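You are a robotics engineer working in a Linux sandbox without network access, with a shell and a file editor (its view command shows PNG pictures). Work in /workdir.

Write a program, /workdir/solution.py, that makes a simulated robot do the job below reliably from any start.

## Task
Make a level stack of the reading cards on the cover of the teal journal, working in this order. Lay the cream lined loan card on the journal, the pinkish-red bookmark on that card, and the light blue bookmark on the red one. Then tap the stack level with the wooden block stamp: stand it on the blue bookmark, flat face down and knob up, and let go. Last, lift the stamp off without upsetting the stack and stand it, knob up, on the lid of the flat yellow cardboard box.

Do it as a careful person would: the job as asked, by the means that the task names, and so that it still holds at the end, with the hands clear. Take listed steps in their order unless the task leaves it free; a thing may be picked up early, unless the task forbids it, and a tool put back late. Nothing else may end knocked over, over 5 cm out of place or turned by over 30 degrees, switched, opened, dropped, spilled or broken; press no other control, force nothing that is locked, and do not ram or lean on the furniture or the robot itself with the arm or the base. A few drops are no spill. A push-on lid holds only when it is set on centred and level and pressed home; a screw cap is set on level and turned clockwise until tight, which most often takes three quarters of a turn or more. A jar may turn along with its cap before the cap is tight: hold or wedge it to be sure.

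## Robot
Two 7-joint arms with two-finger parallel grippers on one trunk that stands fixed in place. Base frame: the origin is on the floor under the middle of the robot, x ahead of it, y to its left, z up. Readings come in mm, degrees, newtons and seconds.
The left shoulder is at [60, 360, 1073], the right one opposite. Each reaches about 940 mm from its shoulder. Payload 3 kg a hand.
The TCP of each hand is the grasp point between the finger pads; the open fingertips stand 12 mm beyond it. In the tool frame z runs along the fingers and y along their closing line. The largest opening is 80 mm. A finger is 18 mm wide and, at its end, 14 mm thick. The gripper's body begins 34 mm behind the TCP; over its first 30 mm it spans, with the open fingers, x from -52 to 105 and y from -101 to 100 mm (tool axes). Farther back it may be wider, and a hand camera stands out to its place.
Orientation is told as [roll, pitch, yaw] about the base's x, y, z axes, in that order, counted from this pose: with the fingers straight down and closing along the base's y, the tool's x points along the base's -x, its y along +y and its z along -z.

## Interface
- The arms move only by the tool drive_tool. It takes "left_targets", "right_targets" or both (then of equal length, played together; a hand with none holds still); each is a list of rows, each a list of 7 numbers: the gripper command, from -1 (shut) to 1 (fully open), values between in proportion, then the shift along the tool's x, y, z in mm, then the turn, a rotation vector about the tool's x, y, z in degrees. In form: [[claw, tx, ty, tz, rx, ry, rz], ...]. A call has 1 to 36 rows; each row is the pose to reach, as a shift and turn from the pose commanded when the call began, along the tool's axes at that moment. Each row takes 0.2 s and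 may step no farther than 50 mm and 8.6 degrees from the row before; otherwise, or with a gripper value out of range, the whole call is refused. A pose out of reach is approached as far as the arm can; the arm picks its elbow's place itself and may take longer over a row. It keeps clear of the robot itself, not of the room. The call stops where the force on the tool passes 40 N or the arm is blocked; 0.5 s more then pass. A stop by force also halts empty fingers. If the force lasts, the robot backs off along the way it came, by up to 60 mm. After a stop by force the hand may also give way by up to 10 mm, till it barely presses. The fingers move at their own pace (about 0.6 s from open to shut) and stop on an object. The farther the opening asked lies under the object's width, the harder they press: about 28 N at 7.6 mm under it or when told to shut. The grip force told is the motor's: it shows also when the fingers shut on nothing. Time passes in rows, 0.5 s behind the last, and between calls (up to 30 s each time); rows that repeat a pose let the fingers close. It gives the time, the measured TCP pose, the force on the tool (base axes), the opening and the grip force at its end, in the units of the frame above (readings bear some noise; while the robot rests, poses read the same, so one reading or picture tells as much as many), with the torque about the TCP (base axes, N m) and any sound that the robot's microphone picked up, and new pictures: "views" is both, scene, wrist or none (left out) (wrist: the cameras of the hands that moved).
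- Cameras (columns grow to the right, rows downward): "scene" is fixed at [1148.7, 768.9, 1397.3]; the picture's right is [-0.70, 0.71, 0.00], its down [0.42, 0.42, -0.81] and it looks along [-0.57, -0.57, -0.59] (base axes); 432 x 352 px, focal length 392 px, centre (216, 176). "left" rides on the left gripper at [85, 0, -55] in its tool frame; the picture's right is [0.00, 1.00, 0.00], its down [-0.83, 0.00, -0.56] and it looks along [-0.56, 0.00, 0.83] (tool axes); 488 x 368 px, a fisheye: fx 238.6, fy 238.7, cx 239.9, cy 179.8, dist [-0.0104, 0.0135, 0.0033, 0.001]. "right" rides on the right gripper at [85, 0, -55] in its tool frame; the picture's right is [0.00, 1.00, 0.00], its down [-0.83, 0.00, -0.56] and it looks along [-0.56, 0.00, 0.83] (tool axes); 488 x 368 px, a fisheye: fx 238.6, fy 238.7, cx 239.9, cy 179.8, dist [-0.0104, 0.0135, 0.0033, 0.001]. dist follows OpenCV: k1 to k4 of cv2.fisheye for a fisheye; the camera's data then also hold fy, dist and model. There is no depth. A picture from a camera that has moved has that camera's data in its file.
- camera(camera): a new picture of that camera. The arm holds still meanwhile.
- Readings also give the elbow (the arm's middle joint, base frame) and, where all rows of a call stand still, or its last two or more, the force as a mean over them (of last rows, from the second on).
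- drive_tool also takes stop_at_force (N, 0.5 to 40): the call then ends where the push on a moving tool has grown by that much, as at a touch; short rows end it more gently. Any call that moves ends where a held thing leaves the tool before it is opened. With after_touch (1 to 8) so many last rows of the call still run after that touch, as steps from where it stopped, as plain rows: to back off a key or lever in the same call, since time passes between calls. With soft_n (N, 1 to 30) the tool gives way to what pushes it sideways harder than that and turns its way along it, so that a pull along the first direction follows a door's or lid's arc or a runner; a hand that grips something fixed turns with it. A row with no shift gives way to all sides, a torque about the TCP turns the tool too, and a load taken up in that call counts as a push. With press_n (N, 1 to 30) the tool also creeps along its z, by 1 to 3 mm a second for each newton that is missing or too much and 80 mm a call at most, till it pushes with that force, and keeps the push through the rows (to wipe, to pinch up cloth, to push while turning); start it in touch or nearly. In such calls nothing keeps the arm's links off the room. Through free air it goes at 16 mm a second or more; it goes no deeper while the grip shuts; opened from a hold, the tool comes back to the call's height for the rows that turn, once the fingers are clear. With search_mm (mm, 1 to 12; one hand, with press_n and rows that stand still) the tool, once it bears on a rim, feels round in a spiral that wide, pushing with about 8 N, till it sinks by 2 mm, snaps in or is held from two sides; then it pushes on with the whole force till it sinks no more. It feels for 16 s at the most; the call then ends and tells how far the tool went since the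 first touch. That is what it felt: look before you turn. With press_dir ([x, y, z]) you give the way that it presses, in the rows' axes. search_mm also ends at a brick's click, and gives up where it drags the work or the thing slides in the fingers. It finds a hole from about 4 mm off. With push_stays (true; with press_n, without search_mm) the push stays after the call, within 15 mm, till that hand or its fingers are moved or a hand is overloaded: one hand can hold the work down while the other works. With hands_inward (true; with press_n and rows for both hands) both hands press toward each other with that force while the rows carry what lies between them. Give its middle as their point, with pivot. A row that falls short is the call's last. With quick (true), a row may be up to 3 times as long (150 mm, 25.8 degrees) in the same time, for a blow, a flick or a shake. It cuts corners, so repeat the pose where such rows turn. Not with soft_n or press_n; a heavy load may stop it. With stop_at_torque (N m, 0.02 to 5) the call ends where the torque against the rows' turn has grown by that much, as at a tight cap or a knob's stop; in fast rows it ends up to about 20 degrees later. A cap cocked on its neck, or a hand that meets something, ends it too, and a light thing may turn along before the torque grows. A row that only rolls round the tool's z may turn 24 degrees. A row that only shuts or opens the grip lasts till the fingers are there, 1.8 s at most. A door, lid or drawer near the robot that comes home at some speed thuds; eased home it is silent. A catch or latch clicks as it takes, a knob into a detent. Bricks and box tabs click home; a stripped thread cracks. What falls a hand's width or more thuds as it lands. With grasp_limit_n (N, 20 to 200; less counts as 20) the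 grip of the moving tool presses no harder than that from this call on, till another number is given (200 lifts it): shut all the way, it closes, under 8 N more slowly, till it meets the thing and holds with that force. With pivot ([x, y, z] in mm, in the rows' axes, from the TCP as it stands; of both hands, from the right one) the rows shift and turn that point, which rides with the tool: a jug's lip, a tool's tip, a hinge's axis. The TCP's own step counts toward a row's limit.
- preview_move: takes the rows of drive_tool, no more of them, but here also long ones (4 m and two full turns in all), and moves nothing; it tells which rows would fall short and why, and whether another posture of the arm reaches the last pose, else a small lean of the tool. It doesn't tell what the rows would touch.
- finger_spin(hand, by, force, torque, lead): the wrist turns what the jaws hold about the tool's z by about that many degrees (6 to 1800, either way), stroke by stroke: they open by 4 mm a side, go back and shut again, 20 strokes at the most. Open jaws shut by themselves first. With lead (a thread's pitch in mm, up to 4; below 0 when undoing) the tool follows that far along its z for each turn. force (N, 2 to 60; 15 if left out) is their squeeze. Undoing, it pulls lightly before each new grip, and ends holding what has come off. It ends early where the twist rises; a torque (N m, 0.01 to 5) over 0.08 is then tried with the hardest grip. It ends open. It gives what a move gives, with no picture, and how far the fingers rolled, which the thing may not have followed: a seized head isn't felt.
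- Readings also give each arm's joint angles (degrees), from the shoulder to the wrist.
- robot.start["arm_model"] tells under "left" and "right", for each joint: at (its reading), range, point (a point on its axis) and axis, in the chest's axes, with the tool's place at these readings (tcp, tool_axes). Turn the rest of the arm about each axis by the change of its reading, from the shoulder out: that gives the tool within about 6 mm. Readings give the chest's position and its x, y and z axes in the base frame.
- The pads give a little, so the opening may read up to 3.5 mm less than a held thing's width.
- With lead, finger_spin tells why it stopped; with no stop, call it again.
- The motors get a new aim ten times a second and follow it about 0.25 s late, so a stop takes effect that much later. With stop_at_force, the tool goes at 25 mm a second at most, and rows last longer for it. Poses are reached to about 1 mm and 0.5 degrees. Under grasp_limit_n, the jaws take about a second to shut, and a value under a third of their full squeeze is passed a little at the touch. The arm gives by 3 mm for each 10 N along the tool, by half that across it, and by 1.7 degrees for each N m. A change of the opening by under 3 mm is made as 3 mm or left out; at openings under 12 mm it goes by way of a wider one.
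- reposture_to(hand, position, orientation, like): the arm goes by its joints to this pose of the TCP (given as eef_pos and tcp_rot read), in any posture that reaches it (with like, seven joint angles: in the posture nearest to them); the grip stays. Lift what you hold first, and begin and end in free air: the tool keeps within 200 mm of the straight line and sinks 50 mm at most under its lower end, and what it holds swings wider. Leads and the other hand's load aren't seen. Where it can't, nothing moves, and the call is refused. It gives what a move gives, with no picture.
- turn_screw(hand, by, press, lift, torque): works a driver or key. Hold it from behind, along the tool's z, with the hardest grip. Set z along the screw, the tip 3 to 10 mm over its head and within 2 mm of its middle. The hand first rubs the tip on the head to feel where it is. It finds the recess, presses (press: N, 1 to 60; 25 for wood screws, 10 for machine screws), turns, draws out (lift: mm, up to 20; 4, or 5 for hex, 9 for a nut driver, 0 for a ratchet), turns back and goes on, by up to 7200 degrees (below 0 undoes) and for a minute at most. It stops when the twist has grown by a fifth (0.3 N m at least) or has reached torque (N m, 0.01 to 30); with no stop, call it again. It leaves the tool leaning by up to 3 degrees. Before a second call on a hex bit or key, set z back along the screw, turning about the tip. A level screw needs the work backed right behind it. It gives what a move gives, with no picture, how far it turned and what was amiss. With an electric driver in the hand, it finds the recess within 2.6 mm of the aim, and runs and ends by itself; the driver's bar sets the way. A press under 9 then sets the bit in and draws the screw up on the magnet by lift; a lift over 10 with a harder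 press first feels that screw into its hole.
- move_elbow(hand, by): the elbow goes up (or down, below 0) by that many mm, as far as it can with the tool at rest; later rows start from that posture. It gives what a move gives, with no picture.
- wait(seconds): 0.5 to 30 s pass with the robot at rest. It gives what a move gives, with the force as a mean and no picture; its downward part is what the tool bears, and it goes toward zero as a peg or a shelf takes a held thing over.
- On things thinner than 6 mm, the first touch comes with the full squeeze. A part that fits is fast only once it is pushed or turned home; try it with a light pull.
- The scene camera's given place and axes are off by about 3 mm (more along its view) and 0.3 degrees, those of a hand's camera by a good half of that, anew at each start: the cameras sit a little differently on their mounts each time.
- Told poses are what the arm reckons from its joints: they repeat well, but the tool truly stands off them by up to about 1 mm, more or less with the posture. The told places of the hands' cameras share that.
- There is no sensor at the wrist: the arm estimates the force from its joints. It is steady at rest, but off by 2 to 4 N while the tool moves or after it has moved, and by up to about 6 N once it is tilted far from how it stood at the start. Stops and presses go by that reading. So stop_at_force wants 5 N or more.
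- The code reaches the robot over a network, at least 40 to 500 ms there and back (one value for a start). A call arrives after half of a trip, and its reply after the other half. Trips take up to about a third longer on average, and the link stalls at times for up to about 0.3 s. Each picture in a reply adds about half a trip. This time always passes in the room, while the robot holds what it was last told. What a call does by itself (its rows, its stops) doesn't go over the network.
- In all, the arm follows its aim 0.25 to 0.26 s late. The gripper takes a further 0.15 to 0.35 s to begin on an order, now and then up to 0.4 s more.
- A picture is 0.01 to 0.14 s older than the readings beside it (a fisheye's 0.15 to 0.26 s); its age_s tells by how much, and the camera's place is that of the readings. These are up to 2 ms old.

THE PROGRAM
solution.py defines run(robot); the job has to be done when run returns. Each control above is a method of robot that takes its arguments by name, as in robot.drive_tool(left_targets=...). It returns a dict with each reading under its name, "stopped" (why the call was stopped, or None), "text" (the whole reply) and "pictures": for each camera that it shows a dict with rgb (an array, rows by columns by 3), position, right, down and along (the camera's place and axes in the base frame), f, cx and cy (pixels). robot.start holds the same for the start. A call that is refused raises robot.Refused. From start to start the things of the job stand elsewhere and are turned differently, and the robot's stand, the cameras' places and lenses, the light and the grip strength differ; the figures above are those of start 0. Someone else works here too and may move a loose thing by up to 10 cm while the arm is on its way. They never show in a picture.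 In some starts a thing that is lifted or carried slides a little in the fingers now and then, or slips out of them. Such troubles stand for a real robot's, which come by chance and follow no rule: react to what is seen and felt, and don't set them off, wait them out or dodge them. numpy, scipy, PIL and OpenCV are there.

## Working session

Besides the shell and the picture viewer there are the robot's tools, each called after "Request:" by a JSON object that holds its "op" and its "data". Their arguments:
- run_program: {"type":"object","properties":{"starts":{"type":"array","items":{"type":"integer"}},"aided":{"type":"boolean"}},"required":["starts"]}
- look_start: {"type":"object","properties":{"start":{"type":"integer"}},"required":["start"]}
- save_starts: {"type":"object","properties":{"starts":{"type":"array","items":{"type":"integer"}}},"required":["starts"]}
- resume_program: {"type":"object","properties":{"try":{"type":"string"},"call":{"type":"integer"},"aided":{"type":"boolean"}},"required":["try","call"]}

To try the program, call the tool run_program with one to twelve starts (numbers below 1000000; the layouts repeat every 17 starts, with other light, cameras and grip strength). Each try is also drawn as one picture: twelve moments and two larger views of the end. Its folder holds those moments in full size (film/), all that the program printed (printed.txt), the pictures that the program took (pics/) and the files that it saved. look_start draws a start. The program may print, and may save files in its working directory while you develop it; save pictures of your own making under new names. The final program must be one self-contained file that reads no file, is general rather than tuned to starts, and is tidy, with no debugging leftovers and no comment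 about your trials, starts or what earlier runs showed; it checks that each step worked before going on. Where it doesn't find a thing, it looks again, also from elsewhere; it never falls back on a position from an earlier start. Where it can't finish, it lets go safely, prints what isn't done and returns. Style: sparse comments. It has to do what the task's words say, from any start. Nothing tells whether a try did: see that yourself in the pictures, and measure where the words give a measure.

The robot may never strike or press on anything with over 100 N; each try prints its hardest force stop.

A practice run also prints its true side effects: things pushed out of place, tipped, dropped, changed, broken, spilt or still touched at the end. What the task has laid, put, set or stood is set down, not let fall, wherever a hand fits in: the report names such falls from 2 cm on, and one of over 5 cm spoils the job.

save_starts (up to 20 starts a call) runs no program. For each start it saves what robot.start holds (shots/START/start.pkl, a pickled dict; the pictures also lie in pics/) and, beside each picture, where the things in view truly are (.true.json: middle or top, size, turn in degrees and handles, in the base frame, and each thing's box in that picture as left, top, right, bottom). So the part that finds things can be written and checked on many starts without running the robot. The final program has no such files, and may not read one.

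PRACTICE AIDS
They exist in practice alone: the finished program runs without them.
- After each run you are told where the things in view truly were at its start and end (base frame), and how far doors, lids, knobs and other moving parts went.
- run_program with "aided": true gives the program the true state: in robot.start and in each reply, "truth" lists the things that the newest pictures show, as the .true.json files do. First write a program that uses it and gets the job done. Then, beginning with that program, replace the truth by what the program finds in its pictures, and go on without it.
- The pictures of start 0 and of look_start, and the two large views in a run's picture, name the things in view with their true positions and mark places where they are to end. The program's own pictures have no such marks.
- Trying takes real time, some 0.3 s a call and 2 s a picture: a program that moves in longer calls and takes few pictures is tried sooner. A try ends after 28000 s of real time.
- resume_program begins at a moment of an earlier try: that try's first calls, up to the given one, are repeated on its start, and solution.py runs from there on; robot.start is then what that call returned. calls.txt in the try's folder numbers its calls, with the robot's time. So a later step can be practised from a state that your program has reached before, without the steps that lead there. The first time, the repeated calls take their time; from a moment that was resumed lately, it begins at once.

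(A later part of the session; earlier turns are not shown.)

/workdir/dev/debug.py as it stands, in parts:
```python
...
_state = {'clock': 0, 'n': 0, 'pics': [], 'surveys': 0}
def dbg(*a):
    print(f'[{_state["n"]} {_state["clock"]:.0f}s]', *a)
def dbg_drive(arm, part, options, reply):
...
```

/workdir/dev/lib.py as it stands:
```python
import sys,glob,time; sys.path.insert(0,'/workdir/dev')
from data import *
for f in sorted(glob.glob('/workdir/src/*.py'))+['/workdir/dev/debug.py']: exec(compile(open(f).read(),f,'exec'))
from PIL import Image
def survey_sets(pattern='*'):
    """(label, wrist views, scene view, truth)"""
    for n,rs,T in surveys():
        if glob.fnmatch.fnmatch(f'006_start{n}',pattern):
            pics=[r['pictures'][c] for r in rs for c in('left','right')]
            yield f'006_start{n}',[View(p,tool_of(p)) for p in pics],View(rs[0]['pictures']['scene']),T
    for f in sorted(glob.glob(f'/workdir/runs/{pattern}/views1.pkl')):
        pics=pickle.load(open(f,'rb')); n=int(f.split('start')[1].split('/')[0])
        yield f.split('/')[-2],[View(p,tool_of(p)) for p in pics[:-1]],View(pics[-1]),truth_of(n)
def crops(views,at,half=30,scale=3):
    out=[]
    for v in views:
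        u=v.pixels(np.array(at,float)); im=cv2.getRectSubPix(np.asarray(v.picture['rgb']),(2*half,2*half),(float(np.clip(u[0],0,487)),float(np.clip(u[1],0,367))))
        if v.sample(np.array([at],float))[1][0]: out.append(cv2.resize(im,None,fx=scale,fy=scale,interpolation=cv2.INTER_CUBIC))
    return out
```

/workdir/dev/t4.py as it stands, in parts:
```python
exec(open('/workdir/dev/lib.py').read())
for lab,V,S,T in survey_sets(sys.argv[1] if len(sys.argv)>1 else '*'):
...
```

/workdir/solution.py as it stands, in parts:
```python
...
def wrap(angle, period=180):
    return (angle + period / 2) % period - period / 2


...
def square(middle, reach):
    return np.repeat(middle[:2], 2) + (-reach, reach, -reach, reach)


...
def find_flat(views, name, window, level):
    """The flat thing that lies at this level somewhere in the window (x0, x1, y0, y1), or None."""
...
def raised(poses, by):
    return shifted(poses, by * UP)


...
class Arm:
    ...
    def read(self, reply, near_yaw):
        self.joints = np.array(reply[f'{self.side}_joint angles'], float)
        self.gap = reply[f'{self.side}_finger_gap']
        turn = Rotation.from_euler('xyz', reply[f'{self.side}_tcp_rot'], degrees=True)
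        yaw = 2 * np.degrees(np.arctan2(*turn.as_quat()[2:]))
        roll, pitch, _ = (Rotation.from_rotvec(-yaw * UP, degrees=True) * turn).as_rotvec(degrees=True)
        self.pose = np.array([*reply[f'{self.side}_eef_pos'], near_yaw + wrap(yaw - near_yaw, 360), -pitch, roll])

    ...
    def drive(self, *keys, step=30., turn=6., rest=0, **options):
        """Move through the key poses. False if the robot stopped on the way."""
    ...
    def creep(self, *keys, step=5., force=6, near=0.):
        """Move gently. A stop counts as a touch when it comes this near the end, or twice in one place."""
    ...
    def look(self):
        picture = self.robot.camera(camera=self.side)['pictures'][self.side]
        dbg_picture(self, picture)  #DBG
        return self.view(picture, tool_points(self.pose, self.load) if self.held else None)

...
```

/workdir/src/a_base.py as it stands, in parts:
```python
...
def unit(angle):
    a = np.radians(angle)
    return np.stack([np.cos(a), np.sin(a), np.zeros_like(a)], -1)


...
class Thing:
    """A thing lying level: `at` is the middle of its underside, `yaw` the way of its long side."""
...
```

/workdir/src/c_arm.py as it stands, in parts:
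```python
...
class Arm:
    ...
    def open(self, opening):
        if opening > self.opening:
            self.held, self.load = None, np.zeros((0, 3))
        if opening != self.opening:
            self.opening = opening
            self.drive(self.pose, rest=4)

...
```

View /workdir/dev/o.png

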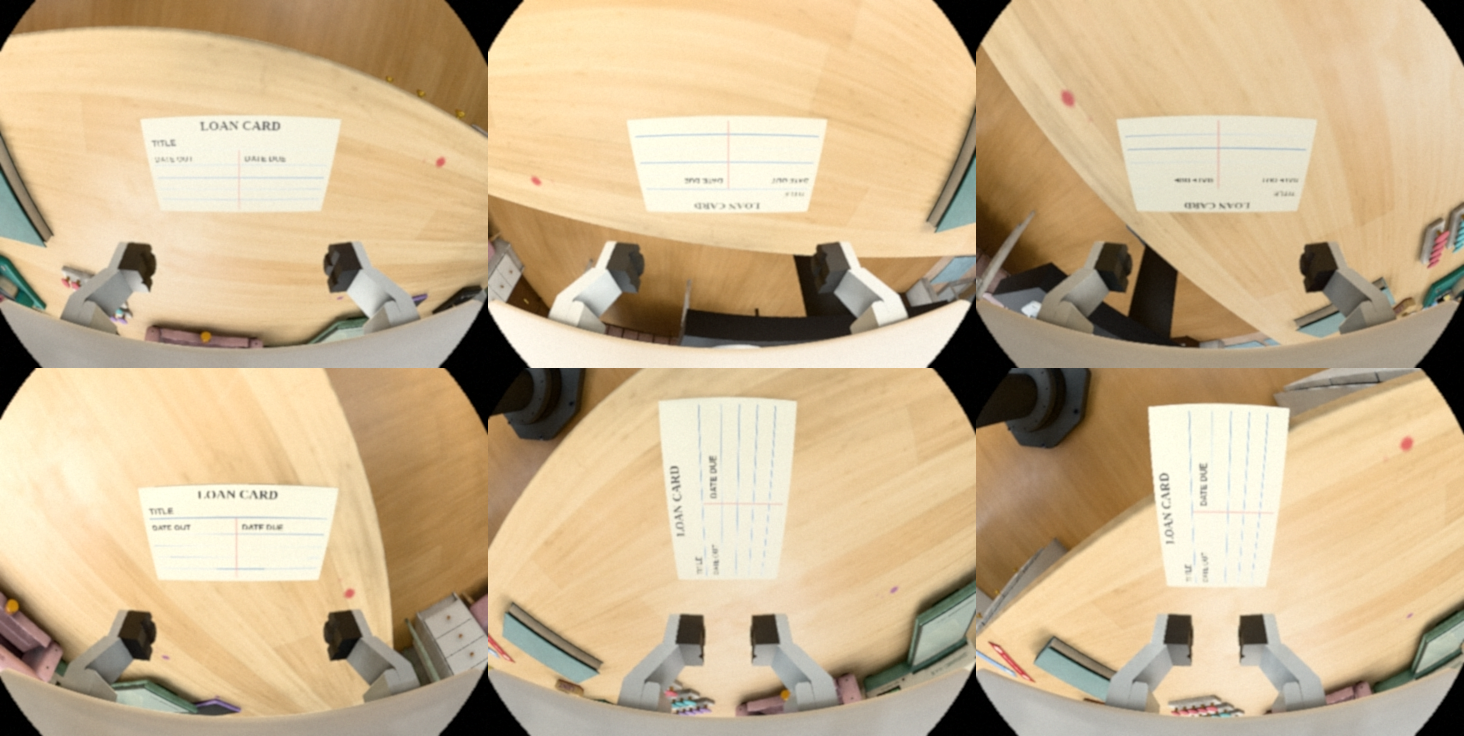

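```bash
cd /workdir && cat > dev/drags.py <<'E'
import re,glob,sys,numpy as np
for f in sorted(sum((glob.glob(f'/workdir/runs/{p}/{n}.txt') for p in sys.argv[1:] for n in ('printed','log')),[])):
    prev=None
    for l in open(f):
        m=re.match(r"\[(\d+) \d+s\] ([lr]) (\d+) (\{.*?\})? ?\[(.*?)\] gap ([\d.]+) F \[(.*?)\] q \[(.*?)\] ?(.*)",l)
        if not m: continue
        p=np.array(m[5].split(),float)
        if m[4] and 'press' in m[4] and int(m[3])>3:
            d=p-prev; n=int(m[3])
            print(f.split('/')[-2][-7:],m[1],m[4][-3:-1],'gap',round(float(m[6])),'rows',n,'from',prev[:4].round(1),'d',d[:4].round(1),'F',m[7],'F0',F0,re.findall(r'at (\d+) N',m[9]))
        prev,F0=p,m[7]
E
python3 dev/drags.py '007*' '008*' | sed 's/  */ /g'; grep -n "^ *3[0-3]\b" runs/008_start28/calls.txt | cut -c1-400
```

```text
start26 32 12 gap 79 rows 13 from [710.7 401.2 772.9 -40. ] d [-32.4 -1.1 0.2 -42.6] F 3 -2 14 F0 -2 0 12 []
start26 33 12 gap 79 rows 12 from [678.3 400.1 773.1 -82.6] d [-30.1 3.2 -0.1 -37.4] F 5 -1 11 F0 3 -2 14 []
start26 44 6 gap 20 rows 17 from [651.4 410. 773.2 -12.1] d [-63. 41.8 -0.1 -0.5] F 2 -2 6 F0 -2 -1 6 []
start26 77 12 gap 80 rows 9 from [713.9 -40.6 790.5 -25.6] d [-22.6 9.2 -0.2 0. ] F 5 -1 12 F0 -2 2 12 []
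start26 96 12 gap 80 rows 9 from [666.5 -19.4 790.5 -24.6] d [19.2 -9.3 0. -0.5] F -5 1 10 F0 -3 1 12 []
start26 105 12 gap 80 rows 9 from [713.4 -43.2 790.4 -25.4] d [-20. 12.6 0. -0.4] F 4 -3 12 F0 -1 1 11 []
start27 32 12 gap 80 rows 21 from [721.7 379.3 773.1 -1.4] d [-65.7 76.5 -0.2 35.6] F 2 -3 12 F0 -5 0 13 []
start27 33 12 gap 80 rows 20 from [656. 455.8 772.9 34.2] d [-63.8 71. 0.2 33.4] F 3 -4 12 F0 2 -3 12 []
start27 43 6 gap 20 rows 17 from [620.3 515.7 773.1 66.1] d [-68.1 -6.5 0.1 0. ] F 2 0 6 F0 -2 -1 6 []
start27 51 6 gap 20 rows 5 from [559. 507.3 773.2 65.9] d [-7.1 0.2 0. 0.1] F 3 0 5 F0 0 -1 5 []
start28 32 12 gap 80 rows 17 from [566.4 505.5 773.3 14.5] d [-0.1 0.3 0.1 -0.3] F 0 0 1 F0 -3 1 11 ['57']
start28 62 12 gap 79 rows 21 from [ 565.6 506.9 773.5 -166.1] d [ 6.1 79.3 -0.3 64.9] F 0 -5 11 F0 -5 -1 12 []
start28 71 12 gap 80 rows 15 from [ 575.9 577.1 773.4 -116.7] d [ 1.1 -0.9 0. 0.5] F -2 0 2 F0 -3 -2 13 ['74']
start28 120 12 gap 80 rows 21 from [577.2 576.6 773.3 63.5] d [0.4 0. 0. 0.1] F 1 0 0 F0 -3 -3 13 ['56']
start28 150 6 gap 20 rows 21 from [598.5 566.4 773.3 -26.4] d [-70. -45.3 -0.1 0. ] F 3 1 6 F0 -2 0 8 []
start28 178 12 gap 80 rows 21 from [ 644.2 249. 790.8 -134.3] d [ 1.5 -1.7 -0.2 59.5] F 0 -1 12 F0 -3 -1 12 []
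start28 187 12 gap 80 rows 5 from [645.3 242.3 791. -86.2] d [ 0.6 5.2 -0.5 11.1] F 0 0 11 F0 -4 1 12 []
start29 32 12 gap 80 rows 15 from [708.6 428.9 773.1 19.6] d [-30.1 -60.4 0.1 43.1] F -1 2 10 F0 -5 0 12 []
start29 33 12 gap 80 rows 14 from [678.5 368.5 773.2 62.7] d [-28.6 -56.4 -0.1 37.3] F 1 4 10 F0 -1 2 10 []
start29 43 6 gap 20 rows 17 from [649.6 317.8 773.3 2.5] d [-66.4 -36.4 -0.1 0.2] F 1 4 5 F0 -2 2 6 []
start30 32 12 gap 80 rows 15 from [528.6 472.9 772.9 53.8] d [0.2 0.7 0.1 0.4] F 0 1 -2 F0 -4 -1 12 ['69']
start30 62 12 gap 80 rows 15 from [ 532.2 473.3 772.9 -126. ] d [ 3.7 63.7 -0.2 22.4] F -1 -6 11 F0 -4 1 14 []
start30 63 12 gap 80 rows 14 from [ 535.9 537. 772.7 -103.6] d [ 0.2 59.5 0.1 20. ] F 0 -5 13 F0 -1 -6 11 []
start30 73 6 gap 20 rows 17 from [532.7 596.4 773. 5.6] d [-59. -6.3 0. -0.1] F 3 1 6 F0 -4 -4 9 []
start31 32 12 gap 79 rows 19 from [761.6 466.6 773.4 12.9] d [-81.3 18.6 -0.3 27. ] F 2 0 14 F0 -4 -1 12 []
start31 33 12 gap 79 rows 18 from [680.3 485.2 773.1 39.9] d [-75.5 17.1 0.2 23.9] F 2 -1 12 F0 2 0 14 []
start31 43 6 gap 20 rows 17 from [629.6 490.3 773.6 62.2] d [-66.7 -2.3 -0.1 -0.1] F 3 1 6 F0 -4 1 7 []
start31 51 6 gap 20 rows 5 from [569.4 487.4 773.4 61.9] d [-6.6 0.2 0. 0.5] F 1 0 7 F0 -4 -1 7 []
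start31 77 12 gap 80 rows 13 from [653.1 280.1 790.8 -13.3] d [ -0.2 -1.7 -0.1 -29.9] F 0 2 13 F0 -4 1 11 []
start31 86 12 gap 80 rows 5 from [649. 282.8 790.9 -31.5] d [ 5.4 -4.3 -0.4 -11.4] F -1 0 12 F0 -5 0 13 []
start33 32 12 gap 79 rows 17 from [707.1 401.4 773.9 -67.5] d [-31.3 1.3 -0.2 -42.4] F 3 -1 12 F0 -3 0 12 []
start33 42 6 gap 20 rows 17 from [676.9 405.4 773.9 -12.6] d [-61.6 47.1 -0.4 -0.2] F 1 -4 7 F0 -3 -1 7 []
start34 32 12 gap 80 rows 13 from [585. 505.7 773.6 27.6] d [22.9 2.9 0.1 39.1] F -2 0 13 F0 -4 -1 12 []
start34 41 12 gap 80 rows 5 from [605.6 503.8 773.9 59.5] d [ 2.2 1. -0.3 7.1] F -3 -1 13 F0 -3 -1 11 []
start34 51 6 gap 19 rows 17 from [629. 493.2 773.8 63.4] d [-64. -4.6 0. -0.5] F 4 -1 6 F0 -3 -1 7 []
30:30 68.7 s drive_tool
31:31 70.0 s drive_tool
32:32 71.0 s drive_tool
33:33 72.7 s drive_tool
```

```bash
cd /workdir && for r in 002 003 004 005; do echo == $r; grep -n "press_n" runs/${r}_start0/solution.py | cut -c1-200; done; grep -n -i "limit\|press" runs/00[2-5]_start0/printed.txt | cut -c1-260 | head -20
```

```text
== 002
== 003
84:        L.go(L.p + [25, 0, 0], step=4, press_n=n); L.say('slide %d' % n); c = show(robot, 'loan card')
85:        L.go(L.p + [0, -25, 0], step=4, press_n=n); L.say('slide %d' % n); c = show(robot, 'loan card')
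86:        L.go(L.p + [-15, 0, 0], step=4, press_n=n); L.say('slide %d' % n); c = show(robot, 'loan card')
93:        L.go(hold=3, press_n=n); L.say('press')
95:        L.go(L.p, down(y), turn=3, press_n=n); L.say('turn %d' % n); c = show(robot, 'loan card'); print(L.r['left_ft_torque'])
96:    L.go(L.p + [25, 0, 0], step=4, press_n=n); L.say('slide %d' % n); c = show(robot, 'loan card')
== 004
88:        L.go(hold=2, press_n=12)
90:        L.go([q[0], q[1], L.p[2]], down(y + d), turn=4, step=5, press_n=12); L.say('turn')
96:    L.go(L.p - d * n, step=5, press_n=5); L.say('slid')
== 005
85:    L.go(L.p + [-10, 10, 0], step=3, press_n=4); L.say('slid'); L.go(L.p + [0, 0, 15]); show(robot, 'loan card', 'left')
87:    L.go(L.p + [6, -7, 0], step=3, press_n=4); L.say('slid'); L.go(L.p + [0, 0, 15]); show(robot, 'loan card', 'left')
90:    L.go(hold=2, press_n=12)
91:    L.go(R=down(28), turn=3, press_n=12); L.say('turned'); L.go(L.p + [0, 0, 15]); show(robot, 'loan card', 'left')
runs/002_start0/printed.txt:26:press [584.  507.4 773.2] [-0.  -0.1 27. ] F [-0.7  0.4  3.6] gap 60.0 0.1 q [-11.1, 30.8, -4.1, 126.6, 5.5, 22.6, 7.4] None
runs/002_start0/printed.txt:31:slide [593.6 506.8 773. ] [ 0.1  0.  94.8] F [ 0.  -2.9  0.3] gap 60.0 0.1 q [3.7, 33.3, -17.1, 124.0, 22.0, 25.6, 64.1] stopped in row 2 (left hand): the force on the tool passed its limit at 40 N (the readings are from after th
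runs/003_start0/printed.txt:17:press [606.8 459.  772.9] [ 0.   0.2 27. ] F [-4.7 -1.2  5.4] gap 69.7 0.0 q [-5.9, 32.0, -3.9, 124.0, 5.2, 24.3, 13.0] None
runs/003_start0/printed.txt:21:press [607.8 459.1 772.9] [ 0.  -0.3 46.8] F [-1.9 -1.5  8.8] gap 69.7 0.2 q [-1.3, 32.4, -7.9, 124.0, 10.0, 24.0, 29.6] None
runs/003_start0/printed.txt:25:press [608.9 459.7 773. ] [ 0.   0.1 67.1] F [-2.4 -0.9 14.2] gap 69.5 0.1 q [2.6, 33.0, -11.6, 123.3, 15.3, 25.1, 46.1] None
```

```bash
cd /workdir && python3 - <<'E'
s=open('dev/debug.py').read()
s=s.replace("""    print(f'[{_state["n"]} {_state["clock"]:.0f}s]', *a)""","""    line = ' '.join([f'[{_state["n"]} {_state["clock"]:.0f}s]', *map(str, a)]).replace('np.float64', '')
    if globals().get('MOCK') or globals().get('OFFLINE'): _print(line)
    else:
        with open('log.txt', 'a') as f: f.write(line + '\\n')
_print = print
def print(*a, **k):
    _print(*a, **k)
    if not (globals().get('MOCK') or globals().get('OFFLINE')): dbg(*a)""")
open('dev/debug.py','w').write(s)
s=open('dev/lib.py').read()
open('dev/lib.py','w').write(s.replace("from data import *","from data import *\nOFFLINE=True"))
E
cat > dev/exp.sh <<'E'
#!/bin/bash
# dev/exp.sh LAYOUT FILE: solution.py = src + debug + arm model + experiment (for resume_program)
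cd /workdir
python3 - "$1" > /tmp/model.py <<'P'
import pickle,sys,json,numpy as np
s=pickle.load(open(f'/workdir/shots/{sys.argv[1]}/start.pkl','rb'))
print('\nMODEL =',json.dumps({k:s[k] for k in('arm_model','chest position','chest axes')},default=lambda o:o.tolist()))
P
cat src/*.py dev/debug.py /tmp/model.py "$2" > solution.py; python3 -m py_compile solution.py; rm -rf __pycache__
E
chmod +x dev/exp.sh
cat > dev/x1.py <<'E'
def run(robot):
    for k, v in MODEL.items(): robot.start.setdefault(k, v)
    arm = Arm(robot, 'left')
    base = np.array([566.4, 505.5, 773.3, 14.4, 0, 0])
    conds = {'A12': (12, [5] * 6, True), 'B12ease': (12, [.5, 1, 1.5, 2, 3, 4, 4, 4.5, 4.5, 5], True), 'C7': (7, [5] * 6, True),
             'E12direct': (12, [5] * 6, False), 'D7ease': (7, [.5, 1, 1.5, 2, 3, 4, 4, 4.5, 4.5, 5], True)}
    for name, (force, steps, pre) in conds.items():
        res = []
        for k in range(6):
            sign = -1 if k % 2 == 0 else 1
            way = np.array([.1, -1, 0, -.55, 0, 0])
            p0 = base + (k % 2) * 30 * way
            arm.drive(raised(p0, 4))
            arm.creep(raised(p0, -6), step=1.5, force=5, near=7.5)
            if pre: arm.drive(arm.pose, rest=2, press_n=force)
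            p0[2] = arm.pose[2]
            keys = [p0 - sign * d * way for d in np.cumsum(steps)]
            try: ok = arm.drive(*keys, step=6, turn=5, press_n=force, stop_at_force=18)
            except robot.Refused as e:
                dbg('refused', e); ok = arm.drive(*keys, step=6, turn=5, press_n=force)
            res.append(int(not ok))
            if not ok:
                arm.drive(*[arm.pose + (keys[-1] - arm.pose) * s for s in (.02, .05, .1, .17, 1)], step=3, turn=2, press_n=force)
            arm.drive(raised(arm.pose, 4))
            if k in (4, 5):
                arm.drive(raised(arm.pose, 66), rest=1)
                card = find_flat([arm.look()], 'card', square(base, 150), 760.4)
                res.append(round(card.yaw, 1))
                if k == 5: base = np.array([*card.at[:2], 773.3, 14 + wrap(card.yaw - 104), 0, 0])
        print(name, *res)
E
dev/exp.sh 11 dev/x1.py
```

```text
(no output)
```

Request:
{"op": "resume_program", "data": {"try": "008_start28", "call": 29}}

```text
start 28: the program crashed; ended at 67 s after 0 calls; force stops 0; side effects: none; picture: runs/009_start28/film.png
truly, at the start (base frame, mm): loan card middle [566.0, 507.0, 760.0], turned 104.0 degrees; hand-bound journal middle [645.0, 249.0, 769.0], turned 106.0 degrees; wooden bookmark middle [598.0, 36.0, 761.0], turned -29.0 degrees; wooden bookmark middle [578.0, -75.0, 761.0], turned 35.0 degrees; rubber stamp middle [761.0, 135.0, 796.0], turned -124.0 degrees; book plate box middle [708.0, -252.0, 771.0], turned 53.0 degrees; tag embosser lever middle [878.0, -138.0, 979.0], turned to -0.0 degrees (shut 0.0, open 70.0); badge middle [806.0, -12.0, 763.0], turned -87.0 degrees; press-on nail set middle [776.0, 357.0, 771.0], turned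 -87.0 degrees; tag embosser ram middle [893.0, -137.0, 824.0], slid to -0.0 (shut -1.0, open 30.0); leather tag middle [839.0, -235.0, 762.0], turned -87.0 degrees; press-on nail set middle [821.0, 359.0, 771.0], turned -83.0 degrees; badge middle [874.0, -8.0, 763.0], turned -78.0 degrees; badge press lever middle [898.0, 113.0, 1064.0], turned to -0.0 degrees (shut 0.0, open 70.0); press-on nail set middle [866.0, 362.0, 771.0], turned -79.0 degrees; leather tag middle [933.0, -230.0, 762.0], turned -82.0 degrees
truly, at the end (base frame, mm): loan card middle [566.0, 507.0, 760.0], turned 104.0 degrees; hand-bound journal middle [645.0, 249.0, 769.0], turned 106.0 degrees; wooden bookmark middle [598.0, 36.0, 761.0], turned -29.0 degrees; wooden bookmark middle [578.0, -75.0, 761.0], turned 35.0 degrees; rubber stamp middle [761.0, 135.0, 796.0], turned -124.0 degrees; book plate box middle [708.0, -252.0, 771.0], turned 53.0 degrees; press-on nail set middle [776.0, 357.0, 771.0], turned -87.0 degrees; press-on nail set middle [821.0, 359.0, 771.0], turned -83.0 degrees; press-on nail set middle [866.0, 362.0, 771.0], turned -79.0 degrees; nail lamp tray middle [944.0, 531.0, 771.0], slid to 0.0 (shut 0.0, open 120.0); nail lamp 60 second button middle [939.0, 491.0, 852.0], slid to -0.0 (shut 0.0, open 3.0); nail lamp 30 second button middle [935.0, 571.0, 852.0], slid to -0.0 (shut 0.0, open 3.0); paper cassette middle [855.0, 774.0, 781.0], turned -87.0 degrees; nail lamp middle [967.0, 533.0, 804.0], turned -87.0 degrees; phone middle [803.0, 869.0, 764.0], turned -81.0 degrees
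truly, parts that move: tag embosser lever turns from 0 (shut) to 70 (open) degrees: -0 at the start, -0 to -0 on the way, -0 at the end; tag embosser ram slides from -1 (shut) to 30 (open) mm: -0 at the start, -0 to -0 on the way, -0 at the end; badge press lever turns from 0 (shut) to 70 (open) degrees: -0 at the start, -0 to -0 on the way, -0 at the end; badge press ram slides from -1 (shut) to 34 (open) mm: -0 at the start, -0 to -0 on the way, -0 at the end; badge press die slide slides from 0 (shut) to 65 (open) mm: 0 at the start, 0 to 0 on the way, 0 at the end; nail lamp 60 second button slides from 0 (shut) to 3 (open) mm: -0 at the start, -0 to -0 on the way, -0 at the end; nail lamp 30 second button slides from 0 (shut) to 3 (open) mm: -0 at the start, -0 to -0 on the way, -0 at the end; book press hand wheel turns from 0 (shut) to 1080 (open) degrees: 0 at the start, 0 to 0 on the way, 0 at the end
<module>
          ~~~~~~~~~~~~~~^^^^^^^^^^^^^^^
  File "<frozen runpy>", line 294, in run_path
  File "<frozen runpy>", line 98, in _run_module_code
  File "<frozen runpy>", line 88, in _run_code
  File "solution.py", line 1343, in <module>
    MODEL = {"arm_model": {"left": {"at": [5.58, 6.12, 1.98, 115.69, -0.26, 58.22, 7.63], "range": [[-164.0, 164.0], [-99.0, 99.0], [-164.0, 164.0], [6.0, 174.0], [-164.0, 164.0], [-33.0, 179.0], [-209.0, 119.0]], "point": [[60.0, 360.0, 0.0], [60.0, 360.0, 0.0], [93.6, 356.7, 314.2], [174.9, 345.9, 305.4], [541.4, 296.9, 173.1], [541.4, 296.9, 173.1], [628.6, 285.1, 66.0]], "axis": [[0.0, 0.0, -1.0], [0.0973, 0.9953, 0.0], [-0.1062, 0.0104, -0.9943], [0.1313, 0.9913, -0.0037], [-0.8422, 0.1135, 0.5271], [0.1337, 0.991, 0.0002], [0.0005, -0.0003, 1.0]], "slides": [false, false, false, false, false, false, false], "tcp": [628.5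, 285.2, -34.0], "tool_axes": [[-1.0, 0.0009, 0.0005], [0.0009, 1.0, 0.0003], [-0.0005, 0.0003, -1.0]]}, "right": {"at": [11.37, 13.87, 4.42, 113.98, -1.34, 52.19, 16.51], "range": [[-164.0, 164.0], [-99.0, 99.0], [-164.0, 164.0], [6.0, 174.0], [-164.0, 164.0], [-33.0, 179.0], [-209.0, 119.0]], "point": [[60.0, -360.0, 0.0], [60.0, -360.0, 0.0], [134.3, -345.1, 306.8], [211.3, -323.1, 287.1], [551.2, -224.5, 116.8], [551.2, -224.5, 116.8], [635.6, -199.5, 9.9]], "axis": [[0.0, 0.0, 1.0], [-0.1972, 0.9804, 0.0], [0.235, 0.0473, 0.9708], [-0.2699, 0.9627, 0.0185], [0.7576, 0.2242, -0.613], [-0.2838, 0.9589, 0.0], [0.0001, 0.0, -1.0]], "slides": [false, false, false, false, false, false, false], "tcp": [635.6, -199.5, -90.1], "tool_axes": [[-1.0, 0.0005, -0.0001], [0.0005, 1.0, 0.0], [0.0001, 0.0, -1.0]]}}, "chest position": [0.1, 0.0, 1073.0], "chest axes": [[1.0, -0.0001, 0.0], [0.0001, 1.0, 0.0], [0.0, 0.0, 1.0]]}
                                                                                                                                                                                                                                                                                                                                                                                                                                                                                                                                                                                           ^^^^^
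NameError: name 'false' is not defined. Did you mean: 'False'?
```

```bash
cd /workdir && sed -i "s/print('\\\\nMODEL =',json/print('\\\\nfalse=False\\\\nMODEL =',json/" dev/exp.sh && dev/exp.sh 11 dev/x1.py && python3 -c "exec(open('solution.py').read()); print('ok')"
```

```text
ok
```

Request:
{"op": "resume_program", "data": {"try": "008_start28", "call": 29}}

```text
start 28: the program ran to its end; ended at 295 s after 167 calls; force stops 4, the hardest at 62 N; side effects: none; picture: runs/010_start28/film.png
truly, at the start (base frame, mm): loan card middle [566.0, 507.0, 760.0], turned 104.0 degrees; hand-bound journal middle [645.0, 249.0, 769.0], turned 106.0 degrees; wooden bookmark middle [598.0, 36.0, 761.0], turned -29.0 degrees; wooden bookmark middle [578.0, -75.0, 761.0], turned 35.0 degrees; rubber stamp middle [761.0, 135.0, 796.0], turned -124.0 degrees; book plate box middle [708.0, -252.0, 771.0], turned 53.0 degrees; tag embosser lever middle [878.0, -138.0, 979.0], turned to -0.0 degrees (shut 0.0, open 70.0); badge middle [806.0, -12.0, 763.0], turned -87.0 degrees; press-on nail set middle [776.0, 357.0, 771.0], turned -87.0 degrees; tag embosser ram middle [893.0, -137.0, 824.0], slid to -0.0 (shut -1.0, open 30.0); leather tag middle [839.0, -235.0, 762.0], turned -87.0 degrees; press-on nail set middle [821.0, 359.0, 771.0], turned -83.0 degrees; badge middle [874.0, -8.0, 763.0], turned -78.0 degrees; badge press lever middle [898.0, 113.0, 1064.0], turned to -0.0 degrees (shut 0.0, open 70.0); press-on nail set middle [866.0, 362.0, 771.0], turned -79.0 degrees; leather tag middle [933.0, -230.0, 762.0], turned -82.0 degrees
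truly, at the end (base frame, mm): loan card middle [562.0, 540.0, 760.0], turned 108.0 degrees; hand-bound journal middle [645.0, 249.0, 769.0], turned 106.0 degrees; wooden bookmark middle [598.0, 36.0, 761.0], turned -29.0 degrees; wooden bookmark middle [578.0, -75.0, 761.0], turned 35.0 degrees; rubber stamp middle [761.0, 135.0, 796.0], turned -124.0 degrees; book plate box middle [708.0, -252.0, 771.0], turned 53.0 degrees; press-on nail set middle [776.0, 357.0, 771.0], turned -87.0 degrees; press-on nail set middle [821.0, 359.0, 771.0], turned -83.0 degrees; press-on nail set middle [866.0, 362.0, 771.0], turned -79.0 degrees; nail lamp 30 second button middle [935.0, 571.0, 852.0], slid to -0.0 (shut 0.0, open 3.0); paper cassette middle [855.0, 774.0, 781.0], turned -87.0 degrees; nail lamp 60 second button middle [939.0, 491.0, 852.0], slid to -0.0 (shut 0.0, open 3.0); nail lamp tray middle [944.0, 531.0, 771.0], slid to 0.0 (shut 0.0, open 120.0); nail lamp middle [967.0, 533.0, 804.0], turned -87.0 degrees; phone middle [803.0, 869.0, 764.0], turned -81.0 degrees; photo printer ribbon lid middle [983.0, 699.0, 833.0], turned to -0.0 degrees (shut 0.0, open 100.0)
truly, parts that move: tag embosser lever turns from 0 (shut) to 70 (open) degrees: -0 at the start, -0 to -0 on the way, -0 at the end; tag embosser ram slides from -1 (shut) to 30 (open) mm: -0 at the start, -0 to -0 on the way, -0 at the end; badge press lever turns from 0 (shut) to 70 (open) degrees: -0 at the start, -0 to -0 on the way, -0 at the end; nail lamp tray slides from 0 (shut) to 120 (open) mm: 0 at the start, 0 to 0 on the way, 0 at the end; nail lamp 60 second button slides from 0 (shut) to 3 (open) mm: -0 at the start, -0 to -0 on the way, -0 at the end; nail lamp 30 second button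 slides from 0 (shut) to 3 (open) mm: -0 at the start, -0 to -0 on the way, -0 at the end; photo printer ribbon lid turns from 0 (shut) to 100 (open) degrees: -0 at the start, -0 to -0 on the way, -0 at the end
A12 0 1 1 0 0 104.2 0 109.4
B12ease 0 0 0 0 0 92.9 0 108.5
C7 0 0 0 0 0 98.2 0 109.8
E12direct 0 0 0 0 0 94.0 1 109.5
D7ease 0 0 0 0 0 95.9 0 108.0
```

```bash
cd /workdir && grep "press_n" runs/010_start28/log.txt | grep -v "l 3 " | sed "s/  */ /g; s/'press_n': //; s/'stop_at_force': //; s/ q \[[^]]*\]//; s/(left hand): the force on the tool//" | cut -c1-170
```

```text
[4 72s] l 6 {12, 18} [571.3 477.7 773.2 -1.8 0.1 -0. ] gap 79.8 F [ 0 4 11] 
[9 79s] l 6 {12, 18} [568.9 501.9 773.6 12.5 0.2 0. ] gap 79.8 F [0 0 0] stopped in row 6  changed by as much as was asked; the commanded pose now li
[10 81s] l 6 {12} [569.4 504.2 773.4 14. 0.4 -0.1] gap 79.4 F [ 1 -5 12] 
[15 86s] l 6 {12, 18} [565.5 505.6 773.4 14.6 0.1 0. ] gap 79.8 F [0 0 2] stopped in row 1  passed its limit at 49 N (the readings are from after the 
[16 87s] l 13 {12} [566.1 506. 773.1 14.9 0.1 0. ] gap 79.8 F [-1 -1 3] stopped in row 3  passed its limit at 62 N (the readings are from after the 
[21 94s] l 6 {12, 18} [569.1 504.2 773. 13.7 -0.1 0.2] gap 79.0 F [ 2 -5 11] 
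[26 101s] l 6 {12, 18} [569.4 478. 773. -1.8 0.5 0.2] gap 80.2 F [-3 5 12] 
[33 110s] l 6 {12, 18} [569.6 503.7 773. 13.9 0.1 0.1] gap 78.7 F [ 3 -6 13] 
[40 119s] l 10 {12, 18} [560.9 508.9 773.3 3.3 0.1 0. ] gap 80.2 F [-2 5 12] 
[45 127s] l 10 {12, 18} [559. 534.9 773.2 18.7 -0. -0.1] gap 79.0 F [ 2 -6 13] 
[50 134s] l 10 {12, 18} [560. 509.4 773.1 3.4 0.1 -0. ] gap 79.8 F [-1 5 11] 
[55 141s] l 10 {12, 18} [557.9 534.2 773.2 19.1 0.2 -0.1] gap 78.7 F [ 1 -5 11] 
[60 148s] l 10 {12, 18} [560.5 508.6 773.2 3.4 0.1 -0. ] gap 79.8 F [-1 6 13] 
[67 158s] l 10 {12, 18} [557.9 534. 773.3 18.7 0.2 0.1] gap 80.2 F [ 0 -7 12] 
[74 167s] l 6 {7, 18} [561.8 507. 773.3 2.2 -0.1 0.1] gap 79.4 F [2 2 7] 
[79 174s] l 6 {7, 18} [559.4 534.8 773.3 18.5 0.3 -0. ] gap 79.4 F [ 0 -3 6] 
[84 180s] l 6 {7, 18} [561.3 507.1 773.3 1.8 0.1 0.1] gap 79.8 F [1 2 5] 
[89 187s] l 6 {7, 18} [559.9 534.8 773.2 18.3 0.3 0. ] gap 79.8 F [ 0 -3 8] 
[94 194s] l 6 {7, 18} [561.5 506.5 773.3 1.9 0.1 0. ] gap 80.2 F [-1 4 6] 
[101 203s] l 6 {7, 18} [558.9 535.3 773.2 18.5 0.2 0. ] gap 79.8 F [ 0 -3 5] 
[107 211s] l 6 {12, 18} [561. 507.2 773.1 3.7 0.3 0. ] gap 79.8 F [ 0 5 11] 
[111 216s] l 6 {12, 18} [557.9 532.5 773.2 19.7 0.3 0. ] gap 79.0 F [ 1 -6 13] 
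[115 222s] l 6 {12, 18} [560.5 507. 773.2 3.4 0.4 0.1] gap 79.4 F [ 0 4 11] 
[119 227s] l 6 {12, 18} [558.4 533.7 773.1 19.3 0.2 -0. ] gap 78.7 F [ 2 -5 12] 
[123 232s] l 6 {12, 18} [561.6 506.9 773.2 3.5 0.1 0.1] gap 79.4 F [ 0 4 11] 
[129 240s] l 6 {12, 18} [558.6 516.3 773.4 10. -0. 0. ] gap 79.8 F [ 1 0 -1] stopped in row 4  changed by as much as was asked; the commanded pose now li
[130 242s] l 10 {12} [559.5 533. 773.4 19.5 0.4 0. ] gap 79.4 F [ 1 -5 12] 
[137 252s] l 10 {7, 18} [566.4 511.3 773.3 3.2 0.3 0.1] gap 79.8 F [0 3 6] 
[142 260s] l 10 {7, 18} [564.6 539.3 773.2 19.4 0.1 0.1] gap 79.8 F [-2 -3 7] 
[147 267s] l 10 {7, 18} [566.5 511.3 773.4 3.3 -0. 0. ] gap 80.2 F [-1 2 6] 
[152 275s] l 10 {7, 18} [565.4 539.2 773.3 19. 0.3 0. ] gap 79.4 F [ 0 -4 8] 
[157 282s] l 10 {7, 18} [567.4 510.1 773.3 3.1 0.1 0.1] gap 79.4 F [2 3 5] 
[164 292s] l 10 {7, 18} [564.6 538.9 773.3 19.4 0.5 -0. ] gap 79.4 F [ 1 -3 7] 
```

```bash
cd /workdir && cat > dev/x2.py <<'E'
def run(robot):
    for k, v in MODEL.items(): robot.start.setdefault(k, v)
    last = {}
    real = robot.drive_tool
    class R:
        start, Refused, camera = robot.start, robot.Refused, robot.camera
        def drive_tool(self, **k):
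            last.update(real(**k)); return dict(last)
    r = R(); r.camera = robot.camera
    arm = Arm(r, 'left')
    tq = lambda: round(float(np.array(last['left_ft_torque']) @ unit(arm.pose[3])), 2)
    card = Thing('card', np.array([566.4, 505.5, 760.4]), 104.4)
    sign = -1
    for mode, roll in [('plain', 0), ('plain', 0), ('plain', .7), ('plain', -.7), ('plain', 1.5), ('plain', -1.5), ('soft', 1.5), ('soft', -1.5), ('rock', 0), ('rock', .7), ('rock', -.7), ('rock', 0)]:
        p0 = np.array([*card.at[:2], 773.3, 14 + wrap(card.yaw - 104), 0, roll])
        arm.drive(raised(p0, 5), step=20, rest=1)
        t0 = tq()
        arm.creep(raised(p0, -6), step=1.5, force=5, near=7.5)
        t1 = tq()
        try: arm.drive(arm.pose, rest=6 if mode == 'soft' else 2, press_n=6, **({'soft_n': 2} if mode == 'soft' else {}))
        except robot.Refused as e: print('refused', e)
        if mode == 'rock':
            arm.drive(arm.pose, rest=3, press_n=18); arm.drive(arm.pose, rest=3, press_n=6)
        t2, r2 = tq(), arm.pose[5]
        p1 = arm.pose + (0, sign * 20, 0, sign * 30, 0, 0)
        ok = arm.drive(p1, step=4, turn=2.5, rest=1, press_n=6)
        t3, r3 = tq(), arm.pose[5]
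        arm.drive(raised(arm.pose, 10), raised(arm.pose, 70), rest=1)
        new = find_flat([arm.look()], 'card', square(card.at, 150), 760.4)
        print(mode, roll, 'tq', t0, t1, t2, t3, 'roll', round(r2, 1), round(r3, 1), ok, 'follow', round(wrap(new.yaw - card.yaw) / (sign * 30), 2), (new.at - card.at)[:2].round())
        card, sign = new, -sign
E
dev/exp.sh 11 dev/x2.py
```

```text
(no output)
```

Request:
{"op": "resume_program", "data": {"try": "008_start28", "call": 29}}

```text
start 28: the program ran to its end; ended at 206 s after 81 calls; force stops 0; side effects: none; picture: runs/011_start28/film.png
truly, at the start (base frame, mm): loan card middle [566.0, 507.0, 760.0], turned 104.0 degrees; hand-bound journal middle [645.0, 249.0, 769.0], turned 106.0 degrees; wooden bookmark middle [598.0, 36.0, 761.0], turned -29.0 degrees; wooden bookmark middle [578.0, -75.0, 761.0], turned 35.0 degrees; rubber stamp middle [761.0, 135.0, 796.0], turned -124.0 degrees; book plate box middle [708.0, -252.0, 771.0], turned 53.0 degrees; tag embosser lever middle [878.0, -138.0, 979.0], turned to -0.0 degrees (shut 0.0, open 70.0); badge middle [806.0, -12.0, 763.0], turned -87.0 degrees; press-on nail set middle [776.0, 357.0, 771.0], turned -87.0 degrees; tag embosser ram middle [893.0, -137.0, 824.0], slid to -0.0 (shut -1.0, open 30.0); leather tag middle [839.0, -235.0, 762.0], turned -87.0 degrees; press-on nail set middle [821.0, 359.0, 771.0], turned -83.0 degrees; badge middle [874.0, -8.0, 763.0], turned -78.0 degrees; badge press lever middle [898.0, 113.0, 1064.0], turned to -0.0 degrees (shut 0.0, open 70.0); press-on nail set middle [866.0, 362.0, 771.0], turned -79.0 degrees; leather tag middle [933.0, -230.0, 762.0], turned -82.0 degrees
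truly, at the end (base frame, mm): loan card middle [525.0, 490.0, 760.0], turned 102.0 degrees; hand-bound journal middle [645.0, 249.0, 769.0], turned 106.0 degrees; wooden bookmark middle [598.0, 36.0, 761.0], turned -29.0 degrees; wooden bookmark middle [578.0, -75.0, 761.0], turned 35.0 degrees; rubber stamp middle [761.0, 135.0, 796.0], turned -124.0 degrees; book plate box middle [708.0, -252.0, 771.0], turned 53.0 degrees; press-on nail set middle [776.0, 357.0, 771.0], turned -87.0 degrees; press-on nail set middle [821.0, 359.0, 771.0], turned -83.0 degrees; press-on nail set middle [866.0, 362.0, 771.0], turned -79.0 degrees; nail lamp 60 second button middle [939.0, 491.0, 852.0], slid to -0.0 (shut 0.0, open 3.0); nail lamp 30 second button middle [935.0, 571.0, 852.0], slid to -0.0 (shut 0.0, open 3.0); nail lamp tray middle [944.0, 531.0, 771.0], slid to 0.0 (shut 0.0, open 120.0); paper cassette middle [855.0, 774.0, 781.0], turned -87.0 degrees; nail lamp middle [967.0, 533.0, 804.0], turned -87.0 degrees
truly, parts that move: tag embosser lever turns from 0 (shut) to 70 (open) degrees: -0 at the start, -0 to -0 on the way, -0 at the end; tag embosser ram slides from -1 (shut) to 30 (open) mm: -0 at the start, -0 to -0 on the way, -0 at the end; badge press lever turns from 0 (shut) to 70 (open) degrees: -0 at the start, -0 to -0 on the way, -0 at the end; nail lamp tray slides from 0 (shut) to 120 (open) mm: 0 at the start, 0 to 0 on the way, 0 at the end; nail lamp 60 second button slides from 0 (shut) to 3 (open) mm: -0 at the start, -0 to -0 on the way, -0 at the end; nail lamp 30 second button slides from 0 (shut) to 3 (open) mm: -0 at the start, -0 to -0 on the way, -0 at the end
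plain 0 tq -0.08 0.01 0.05 0.05 roll -0.0 0.0 True follow 0.56 [  3. -15.]
plain 0 tq -0.1 -0.04 -0.03 -0.02 roll 0.0 0.0 True follow 0.72 [ 0. 15.]
plain 0.7 tq -0.08 -0.01 -0.31 -0.42 roll 0.3 0.2 True follow 0.46 [-12. -19.]
plain -0.7 tq -0.13 -0.02 0.12 0.19 roll -0.4 -0.4 True follow 0.34 [-11.  10.]
plain 1.5 tq -0.09 -0.15 -0.31 -0.4 roll 1.2 1.1 True follow 0.49 [-11. -17.]
plain -1.5 tq -0.15 -0.07 0.1 0.42 roll -1.0 -0.8 True follow 0.44 [-12.  14.]
soft 1.5 tq -0.14 -0.34 -0.41 -0.29 roll 0.6 0.4 True follow 0.52 [-11. -16.]
soft -1.5 tq -0.05 0.03 0.08 0.4 roll -0.3 -0.1 True follow 0.46 [-10.  13.]
rock 0 tq -0.01 -0.13 -0.07 -0.06 roll 0.0 0.0 True follow 0.59 [  2. -14.]
rock 0.7 tq -0.11 -0.18 -0.36 -0.07 roll 0.3 0.2 True follow 0.48 [11. 18.]
rock -0.7 tq -0.13 -0.12 0.08 0.05 roll -0.3 -0.4 True follow 0.51 [ 12. -20.]
rock 0 tq -0.18 -0.02 -0.03 0.01 roll 0.0 0.0 True follow 0.6 [-2. 14.]
```

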